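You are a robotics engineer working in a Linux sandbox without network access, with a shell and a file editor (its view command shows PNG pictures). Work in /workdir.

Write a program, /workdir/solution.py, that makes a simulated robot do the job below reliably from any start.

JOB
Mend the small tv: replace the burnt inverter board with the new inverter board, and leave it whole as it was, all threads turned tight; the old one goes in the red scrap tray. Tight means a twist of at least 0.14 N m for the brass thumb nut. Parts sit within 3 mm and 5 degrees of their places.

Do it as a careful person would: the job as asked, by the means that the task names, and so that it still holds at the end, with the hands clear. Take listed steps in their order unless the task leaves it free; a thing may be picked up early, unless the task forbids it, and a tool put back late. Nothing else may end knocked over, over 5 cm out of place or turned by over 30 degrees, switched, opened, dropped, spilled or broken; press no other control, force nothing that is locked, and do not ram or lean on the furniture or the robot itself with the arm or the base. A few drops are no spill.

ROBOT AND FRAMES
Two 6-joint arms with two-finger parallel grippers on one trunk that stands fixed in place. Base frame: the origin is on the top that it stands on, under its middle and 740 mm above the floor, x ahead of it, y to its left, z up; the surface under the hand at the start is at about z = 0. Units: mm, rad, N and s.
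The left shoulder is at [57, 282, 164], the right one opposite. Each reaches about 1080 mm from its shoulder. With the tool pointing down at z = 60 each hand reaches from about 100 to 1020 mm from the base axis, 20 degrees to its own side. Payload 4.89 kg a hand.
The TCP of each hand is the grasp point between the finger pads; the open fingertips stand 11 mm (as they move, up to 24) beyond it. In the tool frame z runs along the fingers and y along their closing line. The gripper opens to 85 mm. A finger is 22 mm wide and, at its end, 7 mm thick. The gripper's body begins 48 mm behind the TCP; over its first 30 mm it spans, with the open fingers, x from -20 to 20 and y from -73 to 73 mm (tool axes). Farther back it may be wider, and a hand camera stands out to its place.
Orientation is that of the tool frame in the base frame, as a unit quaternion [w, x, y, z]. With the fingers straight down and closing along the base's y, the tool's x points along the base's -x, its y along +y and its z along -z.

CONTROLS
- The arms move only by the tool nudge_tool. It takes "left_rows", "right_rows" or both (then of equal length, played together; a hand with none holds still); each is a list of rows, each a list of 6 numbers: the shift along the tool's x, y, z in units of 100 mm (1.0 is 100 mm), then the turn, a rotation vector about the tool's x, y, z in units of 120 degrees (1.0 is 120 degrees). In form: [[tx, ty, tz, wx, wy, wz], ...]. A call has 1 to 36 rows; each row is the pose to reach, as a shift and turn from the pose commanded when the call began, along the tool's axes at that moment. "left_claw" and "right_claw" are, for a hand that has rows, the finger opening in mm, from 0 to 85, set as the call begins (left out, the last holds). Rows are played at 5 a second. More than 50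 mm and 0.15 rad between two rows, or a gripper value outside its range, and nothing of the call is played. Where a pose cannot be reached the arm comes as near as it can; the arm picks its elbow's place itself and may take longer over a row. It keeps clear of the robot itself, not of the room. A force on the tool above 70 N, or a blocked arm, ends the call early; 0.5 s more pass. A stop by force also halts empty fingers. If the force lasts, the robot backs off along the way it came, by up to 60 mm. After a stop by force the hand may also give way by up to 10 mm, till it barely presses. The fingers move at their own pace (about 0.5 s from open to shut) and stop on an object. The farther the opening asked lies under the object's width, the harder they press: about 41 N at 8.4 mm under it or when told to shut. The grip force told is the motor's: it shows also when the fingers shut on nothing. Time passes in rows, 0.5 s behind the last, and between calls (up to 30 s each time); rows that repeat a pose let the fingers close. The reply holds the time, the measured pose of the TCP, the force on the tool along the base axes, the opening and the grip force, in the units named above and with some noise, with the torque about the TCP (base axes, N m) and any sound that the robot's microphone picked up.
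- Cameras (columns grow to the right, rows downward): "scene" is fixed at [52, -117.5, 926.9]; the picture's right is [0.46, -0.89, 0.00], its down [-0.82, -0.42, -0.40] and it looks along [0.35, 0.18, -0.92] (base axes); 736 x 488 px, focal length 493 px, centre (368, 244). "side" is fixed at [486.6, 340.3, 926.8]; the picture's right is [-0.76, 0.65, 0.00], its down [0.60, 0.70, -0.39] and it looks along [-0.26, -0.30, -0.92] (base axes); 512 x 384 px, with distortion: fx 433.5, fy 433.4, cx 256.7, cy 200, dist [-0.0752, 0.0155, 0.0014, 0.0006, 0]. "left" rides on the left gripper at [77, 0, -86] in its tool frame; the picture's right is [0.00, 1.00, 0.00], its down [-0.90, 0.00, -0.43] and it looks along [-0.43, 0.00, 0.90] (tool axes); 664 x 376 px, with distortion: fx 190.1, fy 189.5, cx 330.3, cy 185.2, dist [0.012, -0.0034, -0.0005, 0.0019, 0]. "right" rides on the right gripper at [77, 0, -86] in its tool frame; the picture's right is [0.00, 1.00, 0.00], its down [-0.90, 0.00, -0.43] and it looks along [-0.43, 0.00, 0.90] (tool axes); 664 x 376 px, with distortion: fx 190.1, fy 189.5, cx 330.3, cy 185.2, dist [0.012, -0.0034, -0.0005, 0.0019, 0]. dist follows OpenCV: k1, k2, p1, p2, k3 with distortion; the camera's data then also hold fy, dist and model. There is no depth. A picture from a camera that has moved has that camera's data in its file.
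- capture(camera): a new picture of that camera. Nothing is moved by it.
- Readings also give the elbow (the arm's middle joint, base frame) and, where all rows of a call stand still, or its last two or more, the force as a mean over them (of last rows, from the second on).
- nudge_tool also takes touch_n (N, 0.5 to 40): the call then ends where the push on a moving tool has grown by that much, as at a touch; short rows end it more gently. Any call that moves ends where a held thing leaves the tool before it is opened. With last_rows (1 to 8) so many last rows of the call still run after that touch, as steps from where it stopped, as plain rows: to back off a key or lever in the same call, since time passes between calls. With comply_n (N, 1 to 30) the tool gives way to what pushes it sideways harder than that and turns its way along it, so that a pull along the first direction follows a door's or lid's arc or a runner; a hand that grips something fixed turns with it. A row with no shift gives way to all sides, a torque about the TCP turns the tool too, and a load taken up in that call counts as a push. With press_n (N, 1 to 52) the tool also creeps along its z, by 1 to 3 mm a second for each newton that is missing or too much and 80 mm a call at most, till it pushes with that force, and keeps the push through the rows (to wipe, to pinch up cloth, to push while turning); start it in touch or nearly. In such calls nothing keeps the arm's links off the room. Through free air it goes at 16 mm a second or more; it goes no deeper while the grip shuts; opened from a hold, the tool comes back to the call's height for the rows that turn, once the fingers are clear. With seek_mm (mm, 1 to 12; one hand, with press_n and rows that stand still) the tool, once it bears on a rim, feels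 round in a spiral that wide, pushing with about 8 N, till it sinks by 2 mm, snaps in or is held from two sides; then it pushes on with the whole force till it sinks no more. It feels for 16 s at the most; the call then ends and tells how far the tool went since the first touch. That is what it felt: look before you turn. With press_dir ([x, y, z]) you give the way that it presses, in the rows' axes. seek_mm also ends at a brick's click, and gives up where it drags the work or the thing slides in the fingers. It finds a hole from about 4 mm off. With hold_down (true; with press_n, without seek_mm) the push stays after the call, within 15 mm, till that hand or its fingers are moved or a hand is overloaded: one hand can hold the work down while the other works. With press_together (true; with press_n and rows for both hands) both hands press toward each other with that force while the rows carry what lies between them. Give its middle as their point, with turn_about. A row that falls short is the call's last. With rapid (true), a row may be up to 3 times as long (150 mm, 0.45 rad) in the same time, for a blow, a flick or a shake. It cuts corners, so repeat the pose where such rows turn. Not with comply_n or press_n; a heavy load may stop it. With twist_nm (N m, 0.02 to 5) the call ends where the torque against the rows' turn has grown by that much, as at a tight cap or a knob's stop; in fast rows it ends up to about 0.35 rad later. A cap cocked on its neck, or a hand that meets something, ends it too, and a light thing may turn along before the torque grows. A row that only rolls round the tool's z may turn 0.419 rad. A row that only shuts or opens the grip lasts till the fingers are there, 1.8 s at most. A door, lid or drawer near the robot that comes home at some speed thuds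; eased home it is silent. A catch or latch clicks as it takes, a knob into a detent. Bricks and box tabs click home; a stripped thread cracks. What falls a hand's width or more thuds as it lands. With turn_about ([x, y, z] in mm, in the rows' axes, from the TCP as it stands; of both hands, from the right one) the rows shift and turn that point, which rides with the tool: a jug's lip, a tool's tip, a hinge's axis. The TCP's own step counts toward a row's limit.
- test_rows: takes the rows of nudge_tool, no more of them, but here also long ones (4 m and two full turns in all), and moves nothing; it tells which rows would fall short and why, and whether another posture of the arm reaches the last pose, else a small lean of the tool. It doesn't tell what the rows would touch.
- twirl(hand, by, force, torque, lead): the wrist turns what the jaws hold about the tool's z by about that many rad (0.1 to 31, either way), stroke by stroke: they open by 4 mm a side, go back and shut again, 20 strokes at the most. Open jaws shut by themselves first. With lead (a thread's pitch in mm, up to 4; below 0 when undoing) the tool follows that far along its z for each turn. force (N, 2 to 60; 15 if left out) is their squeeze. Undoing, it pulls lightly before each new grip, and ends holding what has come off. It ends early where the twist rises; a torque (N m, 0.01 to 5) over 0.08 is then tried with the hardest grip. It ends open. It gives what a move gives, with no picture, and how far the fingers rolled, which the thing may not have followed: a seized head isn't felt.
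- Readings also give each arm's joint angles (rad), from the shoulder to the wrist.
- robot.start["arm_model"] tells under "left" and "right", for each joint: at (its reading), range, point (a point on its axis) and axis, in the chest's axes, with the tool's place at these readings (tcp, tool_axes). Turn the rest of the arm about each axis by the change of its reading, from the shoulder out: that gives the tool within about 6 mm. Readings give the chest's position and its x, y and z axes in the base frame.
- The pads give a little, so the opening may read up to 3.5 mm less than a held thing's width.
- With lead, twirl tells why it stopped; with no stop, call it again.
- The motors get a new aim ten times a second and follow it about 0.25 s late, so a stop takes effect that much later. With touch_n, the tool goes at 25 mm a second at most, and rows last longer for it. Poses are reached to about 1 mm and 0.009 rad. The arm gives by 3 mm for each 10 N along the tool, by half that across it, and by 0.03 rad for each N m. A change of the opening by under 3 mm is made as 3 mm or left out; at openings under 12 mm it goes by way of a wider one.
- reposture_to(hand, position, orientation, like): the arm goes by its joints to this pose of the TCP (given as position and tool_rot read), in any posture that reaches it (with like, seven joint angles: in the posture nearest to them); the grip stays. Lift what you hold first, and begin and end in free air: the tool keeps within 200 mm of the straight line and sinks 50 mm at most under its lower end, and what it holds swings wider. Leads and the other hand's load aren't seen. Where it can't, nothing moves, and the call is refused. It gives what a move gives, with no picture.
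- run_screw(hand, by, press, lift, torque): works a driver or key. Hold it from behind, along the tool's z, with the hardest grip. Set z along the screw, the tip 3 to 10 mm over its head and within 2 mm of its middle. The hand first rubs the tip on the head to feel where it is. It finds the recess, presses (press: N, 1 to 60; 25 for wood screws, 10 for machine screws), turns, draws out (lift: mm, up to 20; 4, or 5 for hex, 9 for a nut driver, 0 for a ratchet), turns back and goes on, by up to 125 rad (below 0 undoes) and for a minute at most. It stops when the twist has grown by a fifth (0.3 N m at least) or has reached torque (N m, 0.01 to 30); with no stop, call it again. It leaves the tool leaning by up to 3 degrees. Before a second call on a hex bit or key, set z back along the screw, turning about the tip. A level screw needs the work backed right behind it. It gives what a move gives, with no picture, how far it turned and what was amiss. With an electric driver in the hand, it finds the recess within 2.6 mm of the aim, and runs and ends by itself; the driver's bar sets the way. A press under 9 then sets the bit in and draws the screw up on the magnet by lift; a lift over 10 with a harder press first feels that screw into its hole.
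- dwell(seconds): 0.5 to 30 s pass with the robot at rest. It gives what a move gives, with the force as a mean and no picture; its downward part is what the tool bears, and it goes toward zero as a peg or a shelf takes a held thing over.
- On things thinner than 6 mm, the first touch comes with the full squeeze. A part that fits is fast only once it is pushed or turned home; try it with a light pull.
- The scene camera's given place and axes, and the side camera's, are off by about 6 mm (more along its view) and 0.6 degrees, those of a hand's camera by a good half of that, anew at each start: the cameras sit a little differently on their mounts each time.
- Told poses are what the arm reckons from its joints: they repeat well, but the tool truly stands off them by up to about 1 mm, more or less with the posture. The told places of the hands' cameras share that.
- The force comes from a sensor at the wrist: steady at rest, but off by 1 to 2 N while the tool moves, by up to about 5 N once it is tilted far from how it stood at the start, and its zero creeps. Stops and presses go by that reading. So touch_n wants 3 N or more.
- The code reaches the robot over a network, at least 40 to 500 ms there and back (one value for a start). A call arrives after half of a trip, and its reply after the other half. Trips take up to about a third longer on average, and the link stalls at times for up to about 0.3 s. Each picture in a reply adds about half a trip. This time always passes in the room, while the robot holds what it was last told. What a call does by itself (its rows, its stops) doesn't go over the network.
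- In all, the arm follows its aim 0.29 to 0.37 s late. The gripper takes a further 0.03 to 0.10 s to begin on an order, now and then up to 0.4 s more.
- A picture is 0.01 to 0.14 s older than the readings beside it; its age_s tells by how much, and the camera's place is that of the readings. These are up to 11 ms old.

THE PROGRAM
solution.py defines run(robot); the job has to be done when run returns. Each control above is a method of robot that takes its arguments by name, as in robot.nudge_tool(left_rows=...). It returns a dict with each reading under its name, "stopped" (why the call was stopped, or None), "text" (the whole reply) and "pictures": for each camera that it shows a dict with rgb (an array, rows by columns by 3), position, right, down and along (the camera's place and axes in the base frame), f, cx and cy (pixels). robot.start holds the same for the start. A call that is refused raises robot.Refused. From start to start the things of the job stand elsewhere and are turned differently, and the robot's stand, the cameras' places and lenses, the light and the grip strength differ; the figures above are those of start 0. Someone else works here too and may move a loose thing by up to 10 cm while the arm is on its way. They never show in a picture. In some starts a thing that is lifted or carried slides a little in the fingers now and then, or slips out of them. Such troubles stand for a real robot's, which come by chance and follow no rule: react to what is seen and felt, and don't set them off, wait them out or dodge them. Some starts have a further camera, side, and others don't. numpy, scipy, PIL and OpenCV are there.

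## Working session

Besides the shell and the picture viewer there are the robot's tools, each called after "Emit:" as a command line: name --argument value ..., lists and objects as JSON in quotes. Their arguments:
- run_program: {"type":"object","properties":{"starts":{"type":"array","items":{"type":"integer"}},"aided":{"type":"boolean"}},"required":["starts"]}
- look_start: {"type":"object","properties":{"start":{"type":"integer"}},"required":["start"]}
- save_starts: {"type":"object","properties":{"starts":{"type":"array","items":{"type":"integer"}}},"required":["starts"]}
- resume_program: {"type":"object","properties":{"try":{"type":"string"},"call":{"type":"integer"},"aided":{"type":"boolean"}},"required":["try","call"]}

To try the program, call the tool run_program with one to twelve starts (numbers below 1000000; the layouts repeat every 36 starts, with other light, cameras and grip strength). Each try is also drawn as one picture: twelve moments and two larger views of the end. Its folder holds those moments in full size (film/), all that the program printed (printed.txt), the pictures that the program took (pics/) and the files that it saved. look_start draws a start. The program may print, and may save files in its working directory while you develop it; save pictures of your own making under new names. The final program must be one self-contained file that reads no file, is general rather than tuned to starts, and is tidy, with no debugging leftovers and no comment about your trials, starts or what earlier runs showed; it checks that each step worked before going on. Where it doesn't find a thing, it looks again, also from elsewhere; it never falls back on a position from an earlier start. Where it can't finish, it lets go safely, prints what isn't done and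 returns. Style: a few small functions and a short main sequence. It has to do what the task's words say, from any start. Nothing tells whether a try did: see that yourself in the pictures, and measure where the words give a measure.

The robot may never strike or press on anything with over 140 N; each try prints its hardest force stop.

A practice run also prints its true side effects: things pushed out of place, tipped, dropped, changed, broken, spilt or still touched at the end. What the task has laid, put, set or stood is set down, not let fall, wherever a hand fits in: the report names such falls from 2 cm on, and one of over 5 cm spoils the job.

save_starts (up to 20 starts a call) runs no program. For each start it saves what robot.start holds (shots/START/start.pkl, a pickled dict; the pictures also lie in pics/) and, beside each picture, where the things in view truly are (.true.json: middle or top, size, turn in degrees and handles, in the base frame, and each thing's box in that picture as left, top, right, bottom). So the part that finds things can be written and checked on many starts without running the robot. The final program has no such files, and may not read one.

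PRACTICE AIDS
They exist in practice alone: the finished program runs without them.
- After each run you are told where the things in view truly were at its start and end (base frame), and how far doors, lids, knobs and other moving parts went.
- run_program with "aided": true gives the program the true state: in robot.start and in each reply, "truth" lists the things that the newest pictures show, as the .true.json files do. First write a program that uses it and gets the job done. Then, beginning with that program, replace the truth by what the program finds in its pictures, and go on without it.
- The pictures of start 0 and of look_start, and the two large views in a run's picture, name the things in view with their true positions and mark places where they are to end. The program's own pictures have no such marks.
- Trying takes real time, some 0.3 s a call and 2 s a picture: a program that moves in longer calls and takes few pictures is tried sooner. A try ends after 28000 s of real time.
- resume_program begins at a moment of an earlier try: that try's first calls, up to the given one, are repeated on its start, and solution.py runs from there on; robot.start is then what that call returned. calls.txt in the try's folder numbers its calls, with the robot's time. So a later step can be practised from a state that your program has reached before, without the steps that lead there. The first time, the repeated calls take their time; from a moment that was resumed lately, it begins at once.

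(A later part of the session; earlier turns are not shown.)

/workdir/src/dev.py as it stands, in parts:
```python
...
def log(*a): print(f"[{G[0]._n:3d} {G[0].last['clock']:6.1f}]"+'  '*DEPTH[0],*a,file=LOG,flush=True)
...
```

Emit:
run_program --starts '[44,45,46,47,48,49,50,51,52,53,54,55]' --aided true

```text
start 44: the program ran to its end; ended at 609 s after 154 calls; force stops 0; side effects: none; picture: runs/020_start44/film.png
truly, at the start (base frame, mm): small television middle [206.0, -142.0, 32.0], turned -95.0 degrees; new inverter board middle [110.0, 88.0, 7.0], turned 0.0 degrees; insulating frame middle [156.0, -137.0, 46.0], turned -95.0 degrees; steel cover middle [156.0, -137.0, 59.0], turned -95.0 degrees; brass thumb nut middle [161.0, -85.0, 61.0], turned -95.0 degrees; brass thumb nut middle [152.0, -189.0, 61.0], turned -95.0 degrees; red scrap tray top [350.0, 248.0, 4.0], turned -115.0 degrees; leaflet middle [522.0, -119.0, 133.0], turned -104.0 degrees
truly, at the end (base frame, mm): small television middle [205.0, -141.0, 32.0], turned -95.0 degrees; new inverter board middle [110.0, 88.0, 7.0], turned 0.0 degrees; insulating frame middle [155.0, -136.0, 46.0], turned -95.0 degrees; steel cover middle [155.0, -136.0, 59.0], turned -95.0 degrees; brass thumb nut middle [174.0, -48.0, 37.0], turned -87.0 degrees; brass thumb nut middle [149.0, -240.0, 37.0], turned -94.0 degrees; burnt inverter board middle [155.0, -136.0, 44.0], turned -95.0 degrees; red scrap tray top [350.0, 248.0, 4.0], turned -115.0 degrees; leaflet middle [522.0, -119.0, 133.0], turned -104.0 degrees
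Stopped: the thumb nut has toppled over. Not done: taking off the thumb nut; taking off the steel cover; taking off the insulating frame; putting the burnt board in the tray; mounting the new board; mounting the insulating frame; mounting the steel cover; fastening a thumb nut; fastening a thumb nut.
clock 608.9 real 844

start 45: the program ran to its end; ended at 797 s after 259 calls; force stops 0; side effects: none; picture: runs/020_start45/film.png
truly, at the start (base frame, mm): small television middle [214.0, -123.0, 32.0], turned -76.0 degrees; new inverter board middle [44.0, 247.0, 7.0], turned -112.0 degrees; insulating frame middle [165.0, -135.0, 46.0], turned -76.0 degrees; steel cover middle [165.0, -135.0, 59.0], turned -76.0 degrees; brass thumb nut middle [153.0, -85.0, 61.0], turned -76.0 degrees; brass thumb nut middle [177.0, -186.0, 61.0], turned -76.0 degrees; burnt inverter board middle [165.0, -135.0, 44.0], turned -76.0 degrees; red scrap tray top [280.0, 242.0, 4.0], turned -90.0 degrees; leaflet middle [478.0, -15.0, 133.0], turned -93.0 degrees
truly, at the end (base frame, mm): small television middle [213.0, -123.0, 32.0], turned -76.0 degrees; new inverter board middle [44.0, 247.0, 7.0], turned -112.0 degrees; insulating frame middle [146.0, -21.0, 51.0], turned -26.0 degrees; steel cover middle [220.0, -364.0, 6.0], turned -159.0 degrees; brass thumb nut middle [153.0, -45.0, 37.0], turned -77.0 degrees; brass thumb nut middle [196.0, -221.0, 37.0], turned -36.0 degrees; burnt inverter board middle [165.0, -135.0, 44.0], turned -76.0 degrees; red scrap tray top [280.0, 242.0, 4.0], turned -90.0 degrees; leaflet middle [478.0, -15.0, 133.0], turned -93.0 degrees
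Stopped: the TV was not where it had been. Not done: taking off the insulating frame; putting the burnt board in the tray; mounting the new board; mounting the insulating frame; mounting the steel cover; fastening a thumb nut; fastening a thumb nut.
clock 797.0 real 1159

start 46: the program ran to its end; ended at 530 s after 96 calls; force stops 0; side effects: none; picture: runs/020_start46/film.png
truly, at the start (base frame, mm): small television middle [227.0, -102.0, 32.0], turned -73.0 degrees; new inverter board middle [240.0, 173.0, 7.0], turned 107.0 degrees; insulating frame middle [179.0, -116.0, 46.0], turned -73.0 degrees; steel cover middle [179.0, -116.0, 59.0], turned -73.0 degrees; brass thumb nut middle [164.0, -66.0, 61.0], turned -73.0 degrees; brass thumb nut middle [194.0, -166.0, 61.0], turned -73.0 degrees; burnt inverter board middle [179.0, -116.0, 44.0], turned -73.0 degrees; red scrap tray top [405.0, 236.0, 4.0], turned -111.0 degrees; leaflet middle [546.0, -191.0, 133.0], turned -98.0 degrees; red scrap tray middle [405.0, 236.0, 13.0], turned -111.0 degrees
truly, at the end (base frame, mm): small television middle [226.0, -101.0, 32.0], turned -73.0 degrees; new inverter board middle [240.0, 173.0, 7.0], turned 107.0 degrees; insulating frame middle [178.0, -115.0, 46.0], turned -73.0 degrees; steel cover middle [178.0, -115.0, 59.0], turned -73.0 degrees; brass thumb nut middle [162.0, -25.0, 37.0], turned -74.0 degrees; brass thumb nut middle [206.0, -198.0, 37.0], turned -32.0 degrees; burnt inverter board middle [178.0, -115.0, 44.0], turned -73.0 degrees; red scrap tray top [405.0, 236.0, 4.0], turned -111.0 degrees; leaflet middle [546.0, -191.0, 133.0], turned -98.0 degrees
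Stopped: the thumb nut has toppled over. Not done: taking off the thumb nut; taking off the steel cover; taking off the insulating frame; putting the burnt board in the tray; mounting the new board; mounting the insulating frame; mounting the steel cover; fastening a thumb nut; fastening a thumb nut.
clock 529.6 real 773

start 47: the program ran to its end; ended at 1283 s after 404 calls; force stops 0; side effects: none; picture: runs/020_start47/film.png
truly, at the start (base frame, mm): small television middle [254.0, -195.0, 32.0], turned -21.0 degrees; new inverter board middle [127.0, 170.0, 7.0], turned 34.0 degrees; insulating frame middle [236.0, -241.0, 46.0], turned -21.0 degrees; steel cover middle [236.0, -241.0, 59.0], turned -21.0 degrees; brass thumb nut middle [187.0, -223.0, 61.0], turned -21.0 degrees; brass thumb nut middle [284.0, -260.0, 61.0], turned -21.0 degrees; burnt inverter board middle [236.0, -241.0, 44.0], turned -21.0 degrees; red scrap tray top [366.0, 186.0, 4.0], turned -36.0 degrees; leaflet middle [619.0, -83.0, 133.0], turned -90.0 degrees; red scrap tray middle [366.0, 186.0, 13.0], turned -36.0 degrees
truly, at the end (base frame, mm): small television middle [253.0, -194.0, 32.0], turned -21.0 degrees; new inverter board middle [235.0, -242.0, 44.0], turned -21.0 degrees; insulating frame middle [236.0, -241.0, 46.0], turned -21.0 degrees; steel cover middle [262.0, -196.0, 39.0], turned -20.0 degrees; brass thumb nut middle [155.0, -200.0, 37.0], turned -22.0 degrees; brass thumb nut middle [323.0, -265.0, 37.0], turned -22.0 degrees; burnt inverter board middle [366.0, 186.0, 11.0], turned -36.0 degrees; red scrap tray top [366.0, 186.0, 4.0], turned -36.0 degrees; leaflet middle [619.0, -83.0, 133.0], turned -90.0 degrees
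Stopped: the fingers met something above the steel cover. Not done: mounting the steel cover; fastening a thumb nut; fastening a thumb nut.
clock 1282.8 real 1540

start 48: the program ran to its end; ended at 769 s after 298 calls; force stops 0; side effects: none; picture: runs/020_start48/film.png
truly, at the start (base frame, mm): small television middle [287.0, -159.0, 32.0], turned -107.0 degrees; new inverter board middle [79.0, 131.0, 7.0], turned 45.0 degrees; insulating frame middle [239.0, -145.0, 46.0], turned -107.0 degrees; steel cover middle [239.0, -145.0, 59.0], turned -107.0 degrees; brass thumb nut middle [254.0, -95.0, 61.0], turned -107.0 degrees; brass thumb nut middle [224.0, -195.0, 61.0], turned -107.0 degrees; red scrap tray top [343.0, 169.0, 4.0], turned -112.0 degrees; leaflet middle [580.0, -30.0, 133.0], turned -90.0 degrees; red scrap tray middle [343.0, 169.0, 13.0], turned -112.0 degrees
truly, at the end (base frame, mm): small television middle [286.0, -158.0, 32.0], turned -107.0 degrees; new inverter board middle [238.0, -144.0, 44.0], turned -107.0 degrees; insulating frame middle [238.0, -145.0, 46.0], turned -107.0 degrees; steel cover middle [238.0, -145.0, 59.0], turned -107.0 degrees; brass thumb nut middle [273.0, -59.0, 37.0], turned -107.0 degrees; brass thumb nut middle [222.0, -234.0, 37.0], turned -104.0 degrees; burnt inverter board middle [344.0, 169.0, 11.0], turned 68.0 degrees; red scrap tray top [343.0, 169.0, 4.0], turned -112.0 degrees; leaflet middle [580.0, -30.0, 133.0], turned -90.0 degrees; red scrap tray middle [343.0, 169.0, 13.0], turned -112.0 degrees
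Stopped: the TV was not where it had been. Not done: fastening a thumb nut; fastening a thumb nut.
clock 769.3 real 1032

start 49: the program ran to its end; ended at 581 s after 121 calls; force stops 0; side effects: none; picture: runs/020_start49/film.png
truly, at the start (base frame, mm): small television middle [262.0, -129.0, 32.0], turned -116.0 degrees; new inverter board middle [145.0, 147.0, 7.0], turned -177.0 degrees; insulating frame middle [217.0, -107.0, 46.0], turned -116.0 degrees; steel cover middle [217.0, -107.0, 59.0], turned -116.0 degrees; brass thumb nut middle [240.0, -60.0, 61.0], turned -116.0 degrees; brass thumb nut middle [194.0, -154.0, 61.0], turned -116.0 degrees; burnt inverter board middle [217.0, -107.0, 44.0], turned -116.0 degrees; red scrap tray top [350.0, 236.0, 4.0], turned -60.0 degrees; leaflet middle [605.0, -69.0, 133.0], turned -95.0 degrees; red scrap tray middle [350.0, 236.0, 13.0], turned -60.0 degrees
truly, at the end (base frame, mm): small television middle [260.0, -127.0, 32.0], turned -116.0 degrees; new inverter board middle [145.0, 147.0, 7.0], turned -177.0 degrees; insulating frame middle [215.0, -105.0, 46.0], turned -116.0 degrees; steel cover middle [215.0, -105.0, 59.0], turned -116.0 degrees; brass thumb nut middle [263.0, -30.0, 37.0], turned 30.0 degrees; brass thumb nut middle [175.0, -199.0, 37.0], turned 51.0 degrees; burnt inverter board middle [215.0, -106.0, 44.0], turned -116.0 degrees; red scrap tray top [350.0, 236.0, 4.0], turned -60.0 degrees
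Stopped: the thumb nut has toppled over. Not done: taking off the thumb nut; taking off the steel cover; taking off the insulating frame; putting the burnt board in the tray; mounting the new board; mounting the insulating frame; mounting the steel cover; fastening a thumb nut; fastening a thumb nut.
clock 580.9 real 834

start 50: the program ran to its end; ended at 367 s after 126 calls; force stops 0; side effects: none; picture: runs/020_start50/film.png
truly, at the start (base frame, mm): small television middle [265.0, -171.0, 32.0], turned -71.0 degrees; new inverter board middle [133.0, 105.0, 7.0], turned 154.0 degrees; insulating frame middle [218.0, -187.0, 46.0], turned -71.0 degrees; steel cover middle [218.0, -187.0, 59.0], turned -71.0 degrees; brass thumb nut middle [201.0, -138.0, 61.0], turned -71.0 degrees; brass thumb nut middle [236.0, -236.0, 61.0], turned -71.0 degrees; red scrap tray top [418.0, 238.0, 4.0], turned -63.0 degrees; leaflet middle [546.0, -161.0, 133.0], turned -87.0 degrees; red scrap tray middle [418.0, 238.0, 13.0], turned -63.0 degrees
truly, at the end (base frame, mm): small television middle [265.0, -170.0, 32.0], turned -71.0 degrees; new inverter board middle [133.0, 105.0, 7.0], turned 154.0 degrees; insulating frame middle [218.0, -187.0, 46.0], turned -71.0 degrees; steel cover middle [218.0, -187.0, 59.0], turned -71.0 degrees; brass thumb nut middle [197.0, -87.0, 37.0], turned -38.0 degrees; brass thumb nut middle [235.0, -236.0, 61.0], turned -71.0 degrees; red scrap tray top [418.0, 238.0, 4.0], turned -63.0 degrees; leaflet middle [546.0, -161.0, 133.0], turned -87.0 degrees
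Stopped: the TV was not where it had been. Not done: taking off the thumb nut; taking off the thumb nut; taking off the steel cover; taking off the insulating frame; putting the burnt board in the tray; mounting the new board; mounting the insulating frame; mounting the steel cover; fastening a thumb nut; fastening a thumb nut.
clock 366.5 real 526

start 51: the program ran to its end; ended at 1549 s after 580 calls; force stops 6, the hardest at 139 N; side effects: none; picture: runs/020_start51/film.png
truly, at the start (base frame, mm): small television middle [274.0, -157.0, 32.0], turned -137.0 degrees; new inverter board middle [152.0, 229.0, 7.0], turned -17.0 degrees; insulating frame middle [240.0, -120.0, 46.0], turned -137.0 degrees; steel cover middle [240.0, -120.0, 59.0], turned -137.0 degrees; brass thumb nut middle [278.0, -85.0, 61.0], turned -137.0 degrees; brass thumb nut middle [201.0, -155.0, 61.0], turned -137.0 degrees; burnt inverter board middle [240.0, -120.0, 44.0], turned -137.0 degrees; red scrap tray top [363.0, 243.0, 4.0], turned -73.0 degrees; leaflet middle [613.0, 57.0, 133.0], turned -91.0 degrees; red scrap tray middle [363.0, 243.0, 13.0], turned -73.0 degrees
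truly, at the end (base frame, mm): small television middle [273.0, -157.0, 32.0], turned -137.0 degrees; new inverter board middle [152.0, 229.0, 7.0], turned -17.0 degrees; insulating frame middle [239.0, -120.0, 46.0], turned -137.0 degrees; steel cover middle [239.0, -120.0, 59.0], turned -137.0 degrees; brass thumb nut middle [297.0, -72.0, 42.0], turned -47.0 degrees; brass thumb nut middle [201.0, -155.0, 61.0], turned -137.0 degrees; burnt inverter board middle [239.0, -120.0, 44.0], turned -137.0 degrees; red scrap tray top [363.0, 243.0, 4.0], turned -73.0 degrees; leaflet middle [654.0, 45.0, 133.0], turned -90.0 degrees; red scrap tray middle [363.0, 243.0, 13.0], turned -73.0 degrees
Stopped: the left hand did not get where it was sent: stopped in row 34 (left hand): the force on the tool passed its limit at 90 N (the readings are from after the stop); the commanded pose is now the measured one. Not done: taking off the thumb nut; taking off the thumb nut; taking off the steel cover; taking off the insulating frame; putting the burnt board in the tray; mounting the new board; mounting the insulating frame; mounting the steel cover; fastening a thumb nut; fastening a thumb nut.
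clock 1548.5 real 1740

start 52: the program ran to its end; ended at 1038 s after 336 calls; force stops 0; side effects: none; picture: runs/020_start52/film.png
truly, at the start (base frame, mm): small television middle [279.0, -162.0, 32.0], turned -92.0 degrees; new inverter board middle [157.0, 120.0, 7.0], turned 138.0 degrees; insulating frame middle [229.0, -160.0, 46.0], turned -92.0 degrees; steel cover middle [229.0, -160.0, 59.0], turned -92.0 degrees; brass thumb nut middle [231.0, -108.0, 61.0], turned -92.0 degrees; brass thumb nut middle [227.0, -212.0, 61.0], turned -92.0 degrees; burnt inverter board middle [229.0, -160.0, 44.0], turned -92.0 degrees; red scrap tray top [408.0, 188.0, 4.0], turned -114.0 degrees; leaflet middle [551.0, -177.0, 133.0], turned -85.0 degrees; red scrap tray middle [408.0, 188.0, 13.0], turned -114.0 degrees
truly, at the end (base frame, mm): small television middle [278.0, -161.0, 32.0], turned -92.0 degrees; new inverter board middle [229.0, -160.0, 44.0], turned -92.0 degrees; insulating frame middle [148.0, -77.0, 8.0], turned -89.0 degrees; steel cover middle [273.0, 179.0, 6.0], turned 65.0 degrees; brass thumb nut middle [243.0, -70.0, 37.0], turned 88.0 degrees; brass thumb nut middle [235.0, -251.0, 37.0], turned 89.0 degrees; burnt inverter board middle [407.0, 188.0, 11.0], turned -114.0 degrees; red scrap tray top [408.0, 188.0, 4.0], turned -114.0 degrees; leaflet middle [551.0, -177.0, 133.0], turned -85.0 degrees; red scrap tray middle [408.0, 188.0, 13.0], turned -114.0 degrees
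Stopped: the fingers met something above the insulating frame. Not done: mounting the insulating frame; mounting the steel cover; fastening a thumb nut; fastening a thumb nut.
clock 1038.2 real 1403

start 53: the program ran to its end; ended at 2033 s after 366 calls; force stops 4, the hardest at 100 N; side effects: none; picture: runs/020_start53/film.png
truly, at the start (base frame, mm): small television middle [214.0, -147.0, 32.0], turned -96.0 degrees; new inverter board middle [0.0, 178.0, 7.0], turned -82.0 degrees; insulating frame middle [164.0, -142.0, 46.0], turned -96.0 degrees; steel cover middle [164.0, -142.0, 59.0], turned -96.0 degrees; brass thumb nut middle [170.0, -90.0, 61.0], turned -96.0 degrees; brass thumb nut middle [159.0, -193.0, 61.0], turned -96.0 degrees; burnt inverter board middle [164.0, -142.0, 44.0], turned -96.0 degrees; red scrap tray top [251.0, 168.0, 4.0], turned 13.0 degrees; leaflet middle [474.0, 106.0, 133.0], turned -91.0 degrees; red scrap tray middle [251.0, 168.0, 13.0], turned 13.0 degrees
truly, at the end (base frame, mm): small television middle [213.0, -146.0, 32.0], turned -96.0 degrees; new inverter board middle [0.0, 178.0, 7.0], turned -82.0 degrees; insulating frame middle [164.0, -141.0, 46.0], turned -96.0 degrees; steel cover middle [84.0, 145.0, 6.0], turned -82.0 degrees; brass thumb nut middle [183.0, -52.0, 37.0], turned 51.0 degrees; brass thumb nut middle [164.0, -231.0, 37.0], turned 84.0 degrees; burnt inverter board middle [164.0, -141.0, 44.0], turned -96.0 degrees; red scrap tray top [251.0, 168.0, 4.0], turned 13.0 degrees; leaflet middle [554.0, -97.0, 133.0], turned -90.0 degrees
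Stopped: the left hand did not get where it was sent: stopped in row 20 (left hand): the force on the tool passed its limit at 100 N (the readings are from after the stop); the commanded pose is now the measured one. Not done: taking off the steel cover; taking off the insulating frame; putting the burnt board in the tray; mounting the new board; mounting the insulating frame; mounting the steel cover; fastening a thumb nut; fastening a thumb nut.
clock 2032.9 real 2703

start 54: the program ran to its end; ended at 869 s after 305 calls; force stops 0; side effects: none; picture: runs/020_start54/film.png
truly, at the start (base frame, mm): small television middle [203.0, -155.0, 32.0], turned -100.0 degrees; new inverter board middle [42.0, 199.0, 7.0], turned -169.0 degrees; insulating frame middle [154.0, -147.0, 46.0], turned -100.0 degrees; steel cover middle [154.0, -147.0, 59.0], turned -100.0 degrees; brass thumb nut middle [163.0, -96.0, 61.0], turned -100.0 degrees; brass thumb nut middle [145.0, -198.0, 61.0], turned -100.0 degrees; red scrap tray top [258.0, 249.0, 4.0], turned -101.0 degrees; leaflet middle [488.0, 25.0, 133.0], turned -99.0 degrees
truly, at the end (base frame, mm): small television middle [202.0, -154.0, 32.0], turned -100.0 degrees; new inverter board middle [42.0, 199.0, 7.0], turned -169.0 degrees; insulating frame middle [152.0, -146.0, 46.0], turned -100.0 degrees; steel cover middle [101.0, -11.0, 29.0], turned -47.0 degrees; brass thumb nut middle [179.0, -59.0, 37.0], turned -100.0 degrees; brass thumb nut middle [146.0, -237.0, 37.0], turned 80.0 degrees; burnt inverter board middle [152.0, -146.0, 44.0], turned -100.0 degrees; red scrap tray top [258.0, 249.0, 4.0], turned -101.0 degrees; red scrap tray middle [258.0, 249.0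, 13.0], turned -101.0 degrees; leaflet middle [488.0, 25.0, 133.0], turned -99.0 degrees
Stopped: the steel cover was not where it had been. Not done: taking off the steel cover; taking off the insulating frame; putting the burnt board in the tray; mounting the new board; mounting the insulating frame; mounting the steel cover; fastening a thumb nut; fastening a thumb nut.
clock 868.9 real 1242

start 55: the program ran to its end; ended at 284 s after 77 calls; force stops 0; side effects: none; picture: runs/020_start55/film.png
truly, at the start (base frame, mm): small television middle [280.0, -165.0, 32.0], turned -127.0 degrees; new inverter board middle [129.0, 153.0, 7.0], turned -51.0 degrees; insulating frame middle [240.0, -135.0, 46.0], turned -127.0 degrees; steel cover middle [240.0, -135.0, 59.0], turned -127.0 degrees; brass thumb nut middle [271.0, -93.0, 61.0], turned -127.0 degrees; brass thumb nut middle [209.0, -176.0, 61.0], turned -127.0 degrees; red scrap tray top [434.0, 232.0, 4.0], turned -91.0 degrees; leaflet middle [623.0, -118.0, 133.0], turned -89.0 degrees; red scrap tray middle [434.0, 232.0, 13.0], turned -91.0 degrees
truly, at the end (base frame, mm): small television middle [280.0, -164.0, 32.0], turned -127.0 degrees; new inverter board middle [129.0, 153.0, 7.0], turned -51.0 degrees; insulating frame middle [240.0, -134.0, 46.0], turned -127.0 degrees; steel cover middle [240.0, -134.0, 59.0], turned -127.0 degrees; brass thumb nut middle [305.0, -54.0, 37.0], turned 30.0 degrees; brass thumb nut middle [209.0, -176.0, 61.0], turned -127.0 degrees; burnt inverter board middle [240.0, -134.0, 44.0], turned -127.0 degrees; red scrap tray top [434.0, 232.0, 4.0], turned -91.0 degrees; leaflet middle [623.0, -118.0, 133.0], turned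 -89.0 degrees; red scrap tray middle [434.0, 232.0, 13.0], turned -91.0 degrees
Stopped: the thumb nut has toppled over. Not done: taking off the thumb nut; taking off the thumb nut; taking off the steel cover; taking off the insulating frame; putting the burnt board in the tray; mounting the new board; mounting the insulating frame; mounting the steel cover; fastening a thumb nut; fastening a thumb nut.
clock 284.4 real 388
```

```bash
cd /workdir/src; cat > ev.sh <<'E'
#!/bin/sh
# events of runs
for r in "$@"; do echo "== $r"; sed 's/  */ /g' /workdir/runs/$r/log.txt | grep -E "${P:-DROP|SLIP|!!|seen_anyhow|Traceback|Error}" | cut -c1-${W:-150} | head -${N:-14}; done
E
chmod +x ev.sh; ./ev.sh 020_start44 020_start45 020_start46 020_start47 020_start48 020_start49
```

```text
== 020_start44
[ 50 268.6] DROP travel thumb nut [174.6 -48.8 107.6 84.6 0.1 -0.1] in TV frame [ -89.6 10. 107.6 -179.9]
[ 50 268.6] !! hover Trouble dropped on purpose
[ 55 275.7] seen_anyhow -> thumb nut [163.8 -53.3 27. 6.4 34. 0. ] agree [0.93] true [169, -52, 37] -87 tilt 180
[ 64 291.4] seen_anyhow -> thumb nut [168.1 -51.9 27.9 3.1 0. 0. ] agree [0.84, 0.67, 0.8] true [169, -52, 37] -87 tilt 180
[ 95 524.1] DROP travel thumb nut [ 156.6 -227.2 108. 84.9 0.1 -0.2] in TV frame [ 89.9 10.3 108. -179.6]
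[ 95 524.1] !! hover Trouble dropped on purpose
[100 531.5] seen_anyhow -> thumb nut [ 149.5 -243. 22.1 -0. 0. 0. ] agree [0.98] true [149, -240, 37] -94 tilt 180
[107 539.6] seen_anyhow -> thumb nut [ 148.9 -240.5 27.7 -4.8 0. 0. ] agree [0.82, 0.67] true [149, -240, 37] -94 tilt 180
[113 552.9] !! come_down_on Trouble the fingers met something above the thumb nut
[118 557.4] seen_anyhow -> thumb nut [ 149.8 -242. 22.7 0. 0. 0. ] agree [0.98] true [149, -240, 37] -94 tilt 180
[125 565.4] seen_anyhow -> thumb nut [ 149. -240.4 27.6 -1.8 0. 0. ] agree [0.82, 0.64] true [149, -240, 37] -94 tilt 180
[133 578.1] !! come_down_on Trouble the fingers met something above the thumb nut
[138 584.8] seen_anyhow -> thumb nut [ 149.9 -242.8 20.3 -0. 0. 0. ] agree [0.96] true [149, -240, 37] -94 tilt 180
[145 592.9] seen_anyhow -> thumb nut [ 148.9 -240.3 42.9 183.3 0. 180. ] agree [0.73, 0.62] true [149, -240, 37] -94 tilt 180
== 020_start45
[ 69 486.6] DROP travel thumb nut [ 180.3 -192.5 108.3 51.1 0.4 -0.5] in TV frame [ 58.4 1. 108.3 127.6]
[ 69 486.6] !! hover Trouble dropped on purpose
[ 74 493.5] seen_anyhow -> thumb nut [ 189.3 -223.4 16.6 -0. 0. 0. ] agree [1.0] true [187, -217, 37] -36 tilt 180
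[ 83 509.1] seen_anyhow -> thumb nut [ 187.3 -218. 28.2 -1.8 0. 0. ] agree [0.8, 0.73, 0.6] true [187, -217, 37] -36 tilt 180
[110 555.2] DROP lift steel cover [ 165.4 -135.9 92.9 -76.6 -0. 0.2] in TV frame [ 0.1 0.1 92.9 -0.1]
[110 555.2] !! pick Trouble dropped on purpose
[115 559.4] seen_anyhow -> steel cover [ 166. -135.7 53.1 103.2 0.2 0.9] agree [0.9] true [165, -134, 59] -77 tilt 0
[124 579.0] seen_anyhow -> steel cover [ 165.7 -135.2 53.9 -76.8 -0. 0.3] agree [0.91, 0.9, 0.91] true [165, -134, 59] -77 tilt 0
[139 612.0] SLIP [ 218.6 -363.4 36.9 -159.3 0.2 -0.2] 40.2 stopped in row 19 (left hand): the held thing left the tool; the commanded pose 
[139 612.0] !! lower Trouble a part slipped out of the fingers
[144 618.7] seen_anyhow -> steel cover [ 216.4 -356. -0.4 20.6 1.3 -2.2] agree [0.89] true [216, -355, 6] -159 tilt 0
[153 638.7] seen_anyhow -> steel cover [ 216.3 -355.5 0.4 21.1 0. -1.2] agree [0.86, 0.95, 0.89] true [216, -355, 6] -159 tilt 0
[183 697.8] DROP travel insulating frame [142.4 6.5 107.5 -12.7 -0. -0.2] in TV frame [-144. 10.7 107.5 63.7]
[183 697.8] !! hover Trouble dropped on purpose
== 020_start46
[ 69 482.0] DROP travel thumb nut [ 196.5 -171.6 108.5 54.3 0.1 0.6] in TV frame [ 58.8 2.1 108.5 127.7]
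[ 69 482.0] !! hover Trouble dropped on purpose
[ 74 488.7] seen_anyhow -> thumb nut [ 208.7 -205.9 9.1 -0. 0. 0. ] agree [0.98] true [206, -198, 37] -32 tilt 180
[ 83 505.8] seen_anyhow -> thumb nut [ 205. -197.9 42.6 176.9 0. 180. ] agree [0.76, 0.78, 0.69] true [206, -198, 37] -32 tilt 180
[ 83 505.8] !! choose_grasp Trouble the thumb nut has toppled over
[ 85 515.3] !! choose_grasp Trouble the thumb nut has toppled over
[ 87 517.6] !! choose_grasp Trouble the thumb nut has toppled over
[ 89 519.9] !! choose_grasp Trouble the thumb nut has toppled over
[ 91 522.2] !! choose_grasp Trouble the thumb nut has toppled over
[ 93 524.4] !! choose_grasp Trouble the thumb nut has toppled over
[ 95 526.7] !! choose_grasp Trouble the thumb nut has toppled over
== 020_start47
[101 553.0] DROP travel insulating frame [334.3 -2.5 107.7 -30.5 -0.2 -0.3] in TV frame [ 6.1 259. 107.7 -9.4]
[101 553.0] !! hover Trouble dropped on purpose
[106 558.1] seen_anyhow -> insulating frame [313.6 -12.6 0.3 -33.7 0.1 -0.3] agree [0.97] true [313, -11, 9] -34 tilt 0
[115 579.3] seen_anyhow -> insulating frame [313.5 -12. 0.9 -33.7 -0.1 0.9] agree [0.94, 0.91, 0.89] true [313, -11, 9] -34 tilt 0
[121 601.4] !! come_down_on Trouble the fingers met something above the insulating frame
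[126 606.9] seen_anyhow -> insulating frame [313.6 -13. -0.6 -33.6 -0.6 -0.3] agree [0.98] true [313, -11, 9] -34 tilt 0
[135 628.2] seen_anyhow -> insulating frame [313.5 -12.2 0.5 -33.6 -0.2 0.4] agree [0.94, 0.94, 0.88] true [313, -11, 9] -34 tilt 0
[163 698.0] DROP travel burnt board [240.8 212.7 107.3 -20.8 0.1 -0.1] in TV frame [-158.8 425.9 107.3 0.2]
[163 698.0] !! hover Trouble dropped on purpose
[168 703.1] seen_anyhow -> burnt board [208.9 177.4 6.5 -32.5 3.6 -5.9] agree [0.84] true [209, 179, 12] -32 tilt 5
[177 724.7] seen_anyhow -> burnt board [209.3 176.9 4.4 -32.3 1.9 -4.1] agree [0.88, 0.77, 0.66] true [209, 179, 12] -32 tilt 5
[221 833.8] DROP travel insulating frame [ 205.3 -128.6 108.3 -19. 0.1 -0. ] in TV frame [-69.1 94.8 108.3 2.1]
[221 833.8] !! hover Trouble dropped on purpose
[226 839.1] seen_anyhow -> insulating frame [198.4 -99. 41.9 -19.8 5.1 -8.5] agree [0.98] true [199, -97, 50] -20 tilt 10
== 020_start48
[ 69 427.6] DROP travel thumb nut [ 223.4 -233.8 108.2 73.7 -0.1 -0.1] in TV frame [ 90.1 10.3 108.2 179.8]
[ 69 427.6] !! hover Trouble dropped on purpose
[ 74 433.9] seen_anyhow -> thumb nut [ 224.6 -222.9 31.7 -0. 0. 0. ] agree [0.93] true [224, -223, 37] -103 tilt 0
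[ 83 447.6] seen_anyhow -> thumb nut [ 224.7 -223.1 30.8 2.5 0. 0. ] agree [0.8, 0.76, 0.76] true [224, -223, 37] -103 tilt 0
[180 620.6] DROP travel insulating frame [365.3 325.9 108.2 6.3 -0.1 -0.2] in TV frame [-487.1 -11. 108.2 112.5]
[180 620.6] !! hover Trouble dropped on purpose
[185 623.6] seen_anyhow -> insulating frame [ 392.2 317.4 -2.4 -174.9 0.1 -0. ] agree [0.93] true [392, 318, 8] 5 tilt 0
[194 641.6] seen_anyhow -> insulating frame [ 391.8 317.1 -0.1 -175.1 0.1 0.4] agree [0.87, 0.94, 1.0] true [392, 318, 8] 5 tilt 0
[234 716.0] !! come_down_on Trouble the TV was not where it had been
[243 723.1] !! come_down_on Trouble the TV was not where it had been
[252 730.5] !! come_down_on Trouble the TV was not where it had been
[261 737.6] !! come_down_on Trouble the TV was not where it had been
[270 745.1] !! come_down_on Trouble the TV was not where it had been
[279 752.1] !! come_down_on Trouble the TV was not where it had been
== 020_start49
[ 48 251.4] DROP lift thumb nut [238.1 -60.1 104.2 93.8 0.1 0.5] in TV frame [ -51.7 -0.9 104.2 -150.5]
[ 48 251.4] !! pick Trouble dropped on purpose
[ 53 258.8] seen_anyhow -> thumb nut [239. -61.3 55.7 -0. 0. 0. ] agree [0.91] true [238, -60, 66] -86 tilt 0
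[ 62 275.3] seen_anyhow -> thumb nut [237.8 -59.7 60. 0.3 0. 0. ] agree [0.89, 0.73, 0.82] true [238, -60, 66] -86 tilt 0
[ 94 534.2] DROP travel thumb nut [ 185.7 -192.7 107.9 64.4 -0. 0.3] in TV frame [ 90.4 10.2 107.9 179.9]
[ 94 534.2] !! hover Trouble dropped on purpose
[ 99 541.3] seen_anyhow -> thumb nut [ 174.6 -201.4 21.3 -0. 0. 0. ] agree [1.0] true [175, -199, 37] 51 tilt 180
[108 558.0] seen_anyhow -> thumb nut [ 174.1 -198.9 43. 182.4 0. 180. ] agree [0.69, 0.67, 0.71] true [175, -199, 37] 51 tilt 180
[108 558.0] !! choose_grasp Trouble the thumb nut has toppled over
[110 566.9] !! choose_grasp Trouble the thumb nut has toppled over
[112 569.1] !! choose_grasp Trouble the thumb nut has toppled over
[114 571.3] !! choose_grasp Trouble the thumb nut has toppled over
[116 573.5] !! choose_grasp Trouble the thumb nut has toppled over
[118 575.8] !! choose_grasp Trouble the thumb nut has toppled over
```

```bash
cd /workdir/src; ls; wc -l *.py; cat mk.sh; cat a_head.py b_vision.py
```

```text
a_head.py
b_vision.py
brief.sh
c_motion.py
d_things.py
dev.py
dev2.py
dev3.py
ds.pkl
ds.py
e_job.py
ev.sh
guard.py
lab.py
m1.pkl
m2.pkl
mk.sh
old1
t1.py
t10.py
t11.py
t12.py
t13.py
t14.py
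t15.py
t16.py
t2.py
t3.py
t4.py
t5.py
t6.py
t7.py
t8.py
t9.py
x1.py
x2.py
   58 a_head.py
  180 b_vision.py
  150 c_motion.py
  141 d_things.py
   65 dev.py
   12 dev2.py
   23 dev3.py
   29 ds.py
  394 e_job.py
   22 guard.py
   36 lab.py
   18 t1.py
    8 t10.py
   15 t11.py
   13 t12.py
   12 t13.py
   11 t14.py
   59 t15.py
   15 t16.py
   22 t2.py
   20 t3.py
   19 t4.py
   17 t5.py
   15 t6.py
   22 t7.py
   20 t8.py
   14 t9.py
   45 x1.py
   22 x2.py
 1477 total
#!/bin/sh
cd /workdir/src
if [ "$1" = final ]; then cat a_head.py b_vision.py c_motion.py d_things.py e_job.py | sed -e :a -e '/^\n*$/{$d;N;ba' -e '}' > ../solution.py
else cat a_head.py b_vision.py c_motion.py d_things.py e_job.py guard.py dev.py $1 > ../solution.py; fi
python3 -c "import ast;ast.parse(open('/workdir/solution.py').read())" && wc -l ../solution.py
"""Replace the burnt inverter board of the small TV, working with the left hand and its camera.

A pose is (x, y, z, yaw, pitch, roll) in mm and degrees. A hand's pose has all
angles at zero when its fingers point down and close along the base's y.
"""
import functools
import itertools
from dataclasses import dataclass, replace

import cv2
import numpy as np
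from scipy.spatial.transform import Rotation


class Trouble(Exception):
    """A step did not work."""


# ---------------------------------------------------------------- poses

def pose(x=0, y=0, z=0, yaw=0, pitch=0, roll=0):
    return np.array([x, y, z, yaw, pitch, roll], float)


def attitude(p):
    return Rotation.from_euler('ZYX', p[3:], degrees=True)


def placed(p, points):
    return attitude(p).apply(points) + p[:3]


def compose(a, b):
    """The pose that is b in the frame of a."""
    return np.r_[placed(a, b[:3]), (attitude(a) * attitude(b)).as_euler('ZYX', degrees=True)]


def inverse(p):
    back = attitude(p).inv()
    return np.r_[-back.apply(p[:3]), back.as_euler('ZYX', degrees=True)]


def at_height(p, z):
    return np.r_[p[:2], z, p[3:]]


def wrap(angle):
    return (angle + 180) % 360 - 180


def apart(a, b):
    return np.linalg.norm(a[:3] - b[:3])


def tilt(p):
    return np.degrees(np.arccos(np.prod(np.cos(np.radians(p[4:])))))


# ---------------------------------------------------------------- seeing

# Colour contrasts (weights of red, green, blue) by which an outline's inside stands out.
LIGHT, DARK, ANY = (.33, .33, .33), (-.33, -.33, -.33), (0, 0, 0)
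BLUE, WARM, GREEN, OLIVE, RED = (-.45, 0, .45), (.45, 0, -.45), (-.6, .6, 0), (-.6, .6, -.3), (.4, -.4, 0)
CELL = 3.0     # mm, in views that are redrawn from above
AGREED = 0.62  # the share of a thing's edges that must show for it to count as seen


def box(x0, x1, y0, y1, z, contrast, wall=0):
    """A rectangle's edge points: rows of x, y, z, outward normal, height of the wall below, contrast."""
    corners = np.array([(x0, y0), (x1, y0), (x1, y1), (x0, y1), (x0, y0)], float)
    rows = []
    for a, b, normal in zip(corners, corners[1:], [(0, -1), (1, 0), (0, 1), (-1, 0)]):
        for point in np.linspace(a, b, round(np.linalg.norm(b - a) / 3) + 1)[1:-1]:
            rows.append([*point, z, *normal, 0, wall, *contrast])
    return np.array(rows)


def ring(x, y, radius, z, contrast, wall=0):
    """A circle's edge points. A wall of less than no height is that of a bore."""
    turns = np.linspace(0, 2 * np.pi, max(12, round(3 * radius)), endpoint=False)
    return np.array([[x + radius * np.cos(t), y + radius * np.sin(t), z, np.cos(t), np.sin(t), 0, wall, *contrast]
                     for t in turns])


class View:
    """A picture. The mount is the camera's shift (mm) and turn (degrees) from where it is told to be."""

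    def __init__(self, picture, mount):
        self.picture, self.mount = picture, mount
        self.rgb = cv2.GaussianBlur(picture['rgb'].astype(np.float32), (0, 0), 0.7)
        self.clear = np.zeros(self.rgb.shape[:2], np.uint8)
        self.clear[4:-4, 4:-4] = 1

    def hide_fingers(self, tcp, opening):
        middle = self.project(tcp)
        finger = np.array([(0.72 * opening, -41), (opening + 22, -41), (opening + 30, 0), (opening + 85, 0),
                           (opening + 245, 150), (0, 150), (0, 52), (0.72 * opening, 52)])
        for side in (1, -1):
            cv2.fillPoly(self.clear, [np.int32(middle + finger * (side, 1))], 0)

    def project(self, points, mount=None):
        p, mount = self.picture, self.mount if mount is None else mount
        ray = (points - p['position']) @ np.array([p['right'], p['down'], p['along']]).T - mount[:3]
        ray = ray @ Rotation.from_rotvec(mount[3:], degrees=True).as_matrix()
        x, y = np.moveaxis(np.clip(ray[..., :2] / np.maximum(ray[..., 2:], 1), -2.2, 2.2), -1, 0)
        k1, k2, p1, p2, k3 = p.get('dist', np.zeros(5))
        r2 = x * x + y * y
        gain = 1 + r2 * (k1 + r2 * (k2 + r2 * k3))
        u = x * gain + 2 * p1 * x * y + p2 * (r2 + 2 * x * x)
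        v = y * gain + 2 * p2 * x * y + p1 * (r2 + 2 * y * y)
        return np.stack([p['cx'] + p['f'] * u, p['cy'] + p.get('fy', p['f']) * v], -1)

    def hide(self, points):
        """Leave out the part of the picture that these points span."""
        cv2.fillConvexPoly(self.clear, cv2.convexHull(np.int32(self.project(points))), 0)

    def shows(self, px):
        u, v = np.moveaxis(np.clip(px, 0, np.array(self.clear.shape[::-1]) - 1).astype(int), -1, 0)
        return self.clear[v, u] > 0

    def sample(self, px):
        return cv2.remap(self.rgb, np.float32(px), None, cv2.INTER_CUBIC, borderMode=cv2.BORDER_REPLICATE)

    def from_above(self, xs, ys, z):
        """The colours on a level grid, and which of them are in view."""
        px = self.project(np.stack(np.broadcast_arrays(xs[None], ys[:, None], z), -1))
        return self.sample(px), self.shows(px)

    def outline(self, shape, at):
        """The shape's edge points, each at the end of its wall that shows from the camera."""
        sight, wall = attitude(at).inv().apply(self.picture['position'] - at[:3]) - shape[:, :3], shape[:, 6]
        facing, from_below = (sight * shape[:, 3:6]).sum(1) > 0, sight[:, 2] < -abs(wall) / 2
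        return shape[:, :3] - np.outer(abs(wall) * np.where(wall < 0, from_below, facing != from_below), [0, 0, 1])

    def edges(self, shape, at, reach):
        """Per point of the shape: the edge within reach pixels, its normal, its strength and how far off it is."""
        points = self.outline(shape, at)
        px, along, out = (self.project(placed(at, points + 0.5 * step))
                          for step in (0, np.cross([0, 0, 1], shape[:, 3:6]), shape[:, 3:6]))
        along = (along - px) / (np.linalg.norm(along - px, axis=1, keepdims=True) + 1e-9)
        normal = np.c_[-along[:, 1], along[:, 0]]
        normal *= np.sign((normal * (out - px)).sum(1, keepdims=True))
        steps = np.arange(-reach - 1, reach + 1.1, 0.5)
        strip = px[:, None] + steps[:, None] * normal[:, None]
        profile = sum(self.sample(strip + k * along[:, None]) for k in (-0.8, 0, 0.8)) / 3
        drop, contrast = profile[:, :-2] - profile[:, 2:], shape[:, None, 7:]
        slope = np.where(contrast.any(2), (drop * contrast).sum(2), np.sqrt((drop ** 2).mean(2)))
        before, here, after, steps = slope[:, :-2], slope[:, 1:-1], slope[:, 2:], steps[2:-2]
        peaks = np.where((here >= before) & (here > after) & (here > 0), here, 0)
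        best = np.arange(len(px)), (np.sqrt(peaks) * np.exp(-(steps / reach) ** 2)).argmax(1)
        bend = np.minimum(before[best] - 2 * here[best] + after[best], -1e-6)
        offset = steps[best[1]] + np.clip(0.25 * (before[best] - after[best]) / bend, -.5, .5)
        return px + offset[:, None] * normal, normal, np.where(self.shows(px), peaks[best], np.nan), offset


def fit(shape, views, starts, slack, reaches=(4, 3, 2, 2)):
    """Lay the shape's edges on those of the views, from a first guess of its pose in each. The slack tells
    how far each number of the pose may stray; six more numbers let the views' camera mount move too."""
    first = np.r_[starts[0], views[0].mount]
    state, free = first.copy(), np.flatnonzero(slack)
    stiffness = 1 / np.array(slack, float)[free] ** 2
    for reach in reaches:
        outlines = [view.outline(shape, start) for view, start in zip(views, starts)]
        found = [view.edges(shape, start, reach) for view, start in zip(views, starts)]
        edge, normal, strength, _ = map(np.concatenate, zip(*found))
        trust = np.clip(np.nan_to_num(strength) / 5, 0, 1) + 1e-9

        def misses(trial):
            px = [view.project(placed(trial[:6], points), trial[6:]) for view, points in zip(views, outlines)]
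            return ((np.vstack(px) - edge) * normal).sum(1)

        for _ in range(4):
            miss = misses(state)
            rates = np.array([(misses(state + 0.01 * np.eye(12)[i]) - miss) / 0.01 for i in free])
            scale = max(0.3 * reach, 1.5 * np.average(abs(miss), weights=trust))
            weighted = rates * trust / (1 + (miss / scale) ** 2) ** 2
            state[free] -= np.linalg.solve(weighted @ rates.T + np.diag(stiffness),
                                           weighted @ miss + stiffness * (state - first)[free])
        views[0].mount[:], starts = state[6:], [state[:6]] * len(views)
    return state[:6]


def agreement(shape, view, at):
    """The share of the shape's edges in view that the picture bears out."""
    _, _, strength, offset = view.edges(shape, at, 2)
    return np.sum((strength > 2.5) & (abs(offset) < 0.8)) / max(np.isfinite(strength).sum(), 0.5 * len(shape))


def best_fit(shape, views, starts, slack, reaches=(4, 3, 2, 2)):
    """The best fit from several starts, or None if the views bear none of them out."""
    fits = [fit(shape, views, [start] * len(views), slack, reaches) for start in starts]
    scores = [np.mean([agreement(shape, view, p) for view in views]) for p in fits]
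    return fits[np.argmax(scores)] if max(scores, default=0) > AGREED else None


def search(shape, view, around, span, stances, count=5):
    """The poses within span of a place at which the shape's edges best meet like ones in the view.
    Each stance, a pose that gives height and slant only, is tried at every place and yaw."""
    shape = shape[np.linspace(0, len(shape) - 1, min(len(shape), 90)).astype(int)]
    margin, cells = int(np.linalg.norm(shape[:, :3], axis=1).max() / CELL) + 1, int(2 * span / CELL) + 1
    steps = np.arange(-margin, cells + margin, 0.5) * CELL - span

    @functools.cache
    def slopes(level):
        colours, seen = view.from_above(around[0] + steps, around[1] + steps, level * CELL)
        colours = cv2.GaussianBlur(np.log(np.maximum(colours, 0) + 20), (0, 0), 0.7)
        return [cv2.Sobel(colours, -1, *axis) * seen[..., None] for axis in ((1, 0), (0, 1))]

    @functools.cache
    def votes(level, contrast, direction):
        """Where such an edge shows, counting for less among many like it."""
        gx, gy = (cv2.transform(slope, np.float32([contrast if any(contrast) else LIGHT])) for slope in slopes(level))
        c, s = np.float32([np.cos(direction * np.pi / 8), np.sin(direction * np.pi / 8)])
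        inward = -(gx * c + gy * s) if any(contrast) else abs(gx * c + gy * s)
        met = np.maximum(inward - 1.5 * abs(gx * s - gy * c), 0) / (cv2.magnitude(gx, gy) + 0.15)
        met = cv2.dilate(met, np.ones((3, 3)))[::2, ::2]
        return met - cv2.GaussianBlur(met, (0, 0), 3)

    tries = [stance + pose(yaw=yaw) for stance in stances for yaw in np.arange(-180, 180, 3)]
    best, winner = np.zeros((cells, cells), np.float32), np.zeros((cells, cells), int)
    contrasts = [tuple(row) for row in shape[:, 7:].tolist()]
    for number, at in enumerate(tries):
        corners = np.rint(placed(at, shape[:, :3]) / CELL).astype(int) + (margin, margin, 0)
        normals = attitude(at).apply(shape[:, 3:6])
        directions = np.rint(np.arctan2(normals[:, 1], normals[:, 0]) * 8 / np.pi) % 16
        score = np.zeros_like(best)
        for (i, j, level), contrast, direction in zip(corners.tolist(), contrasts, directions.tolist()):
            score += votes(level, contrast, direction)[j:j + cells, i:i + cells]
        winner[score > best] = number
        np.maximum(best, score, out=best)
    found = []
    for _ in range(count):
        cell = cv2.minMaxLoc(best)[3]
        found.append(tries[winner[cell[::-1]]] + pose(*(around[:2] + CELL * np.array(cell) - span)))
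        cv2.circle(best, cell, 3, 0, -1)
    return found
```

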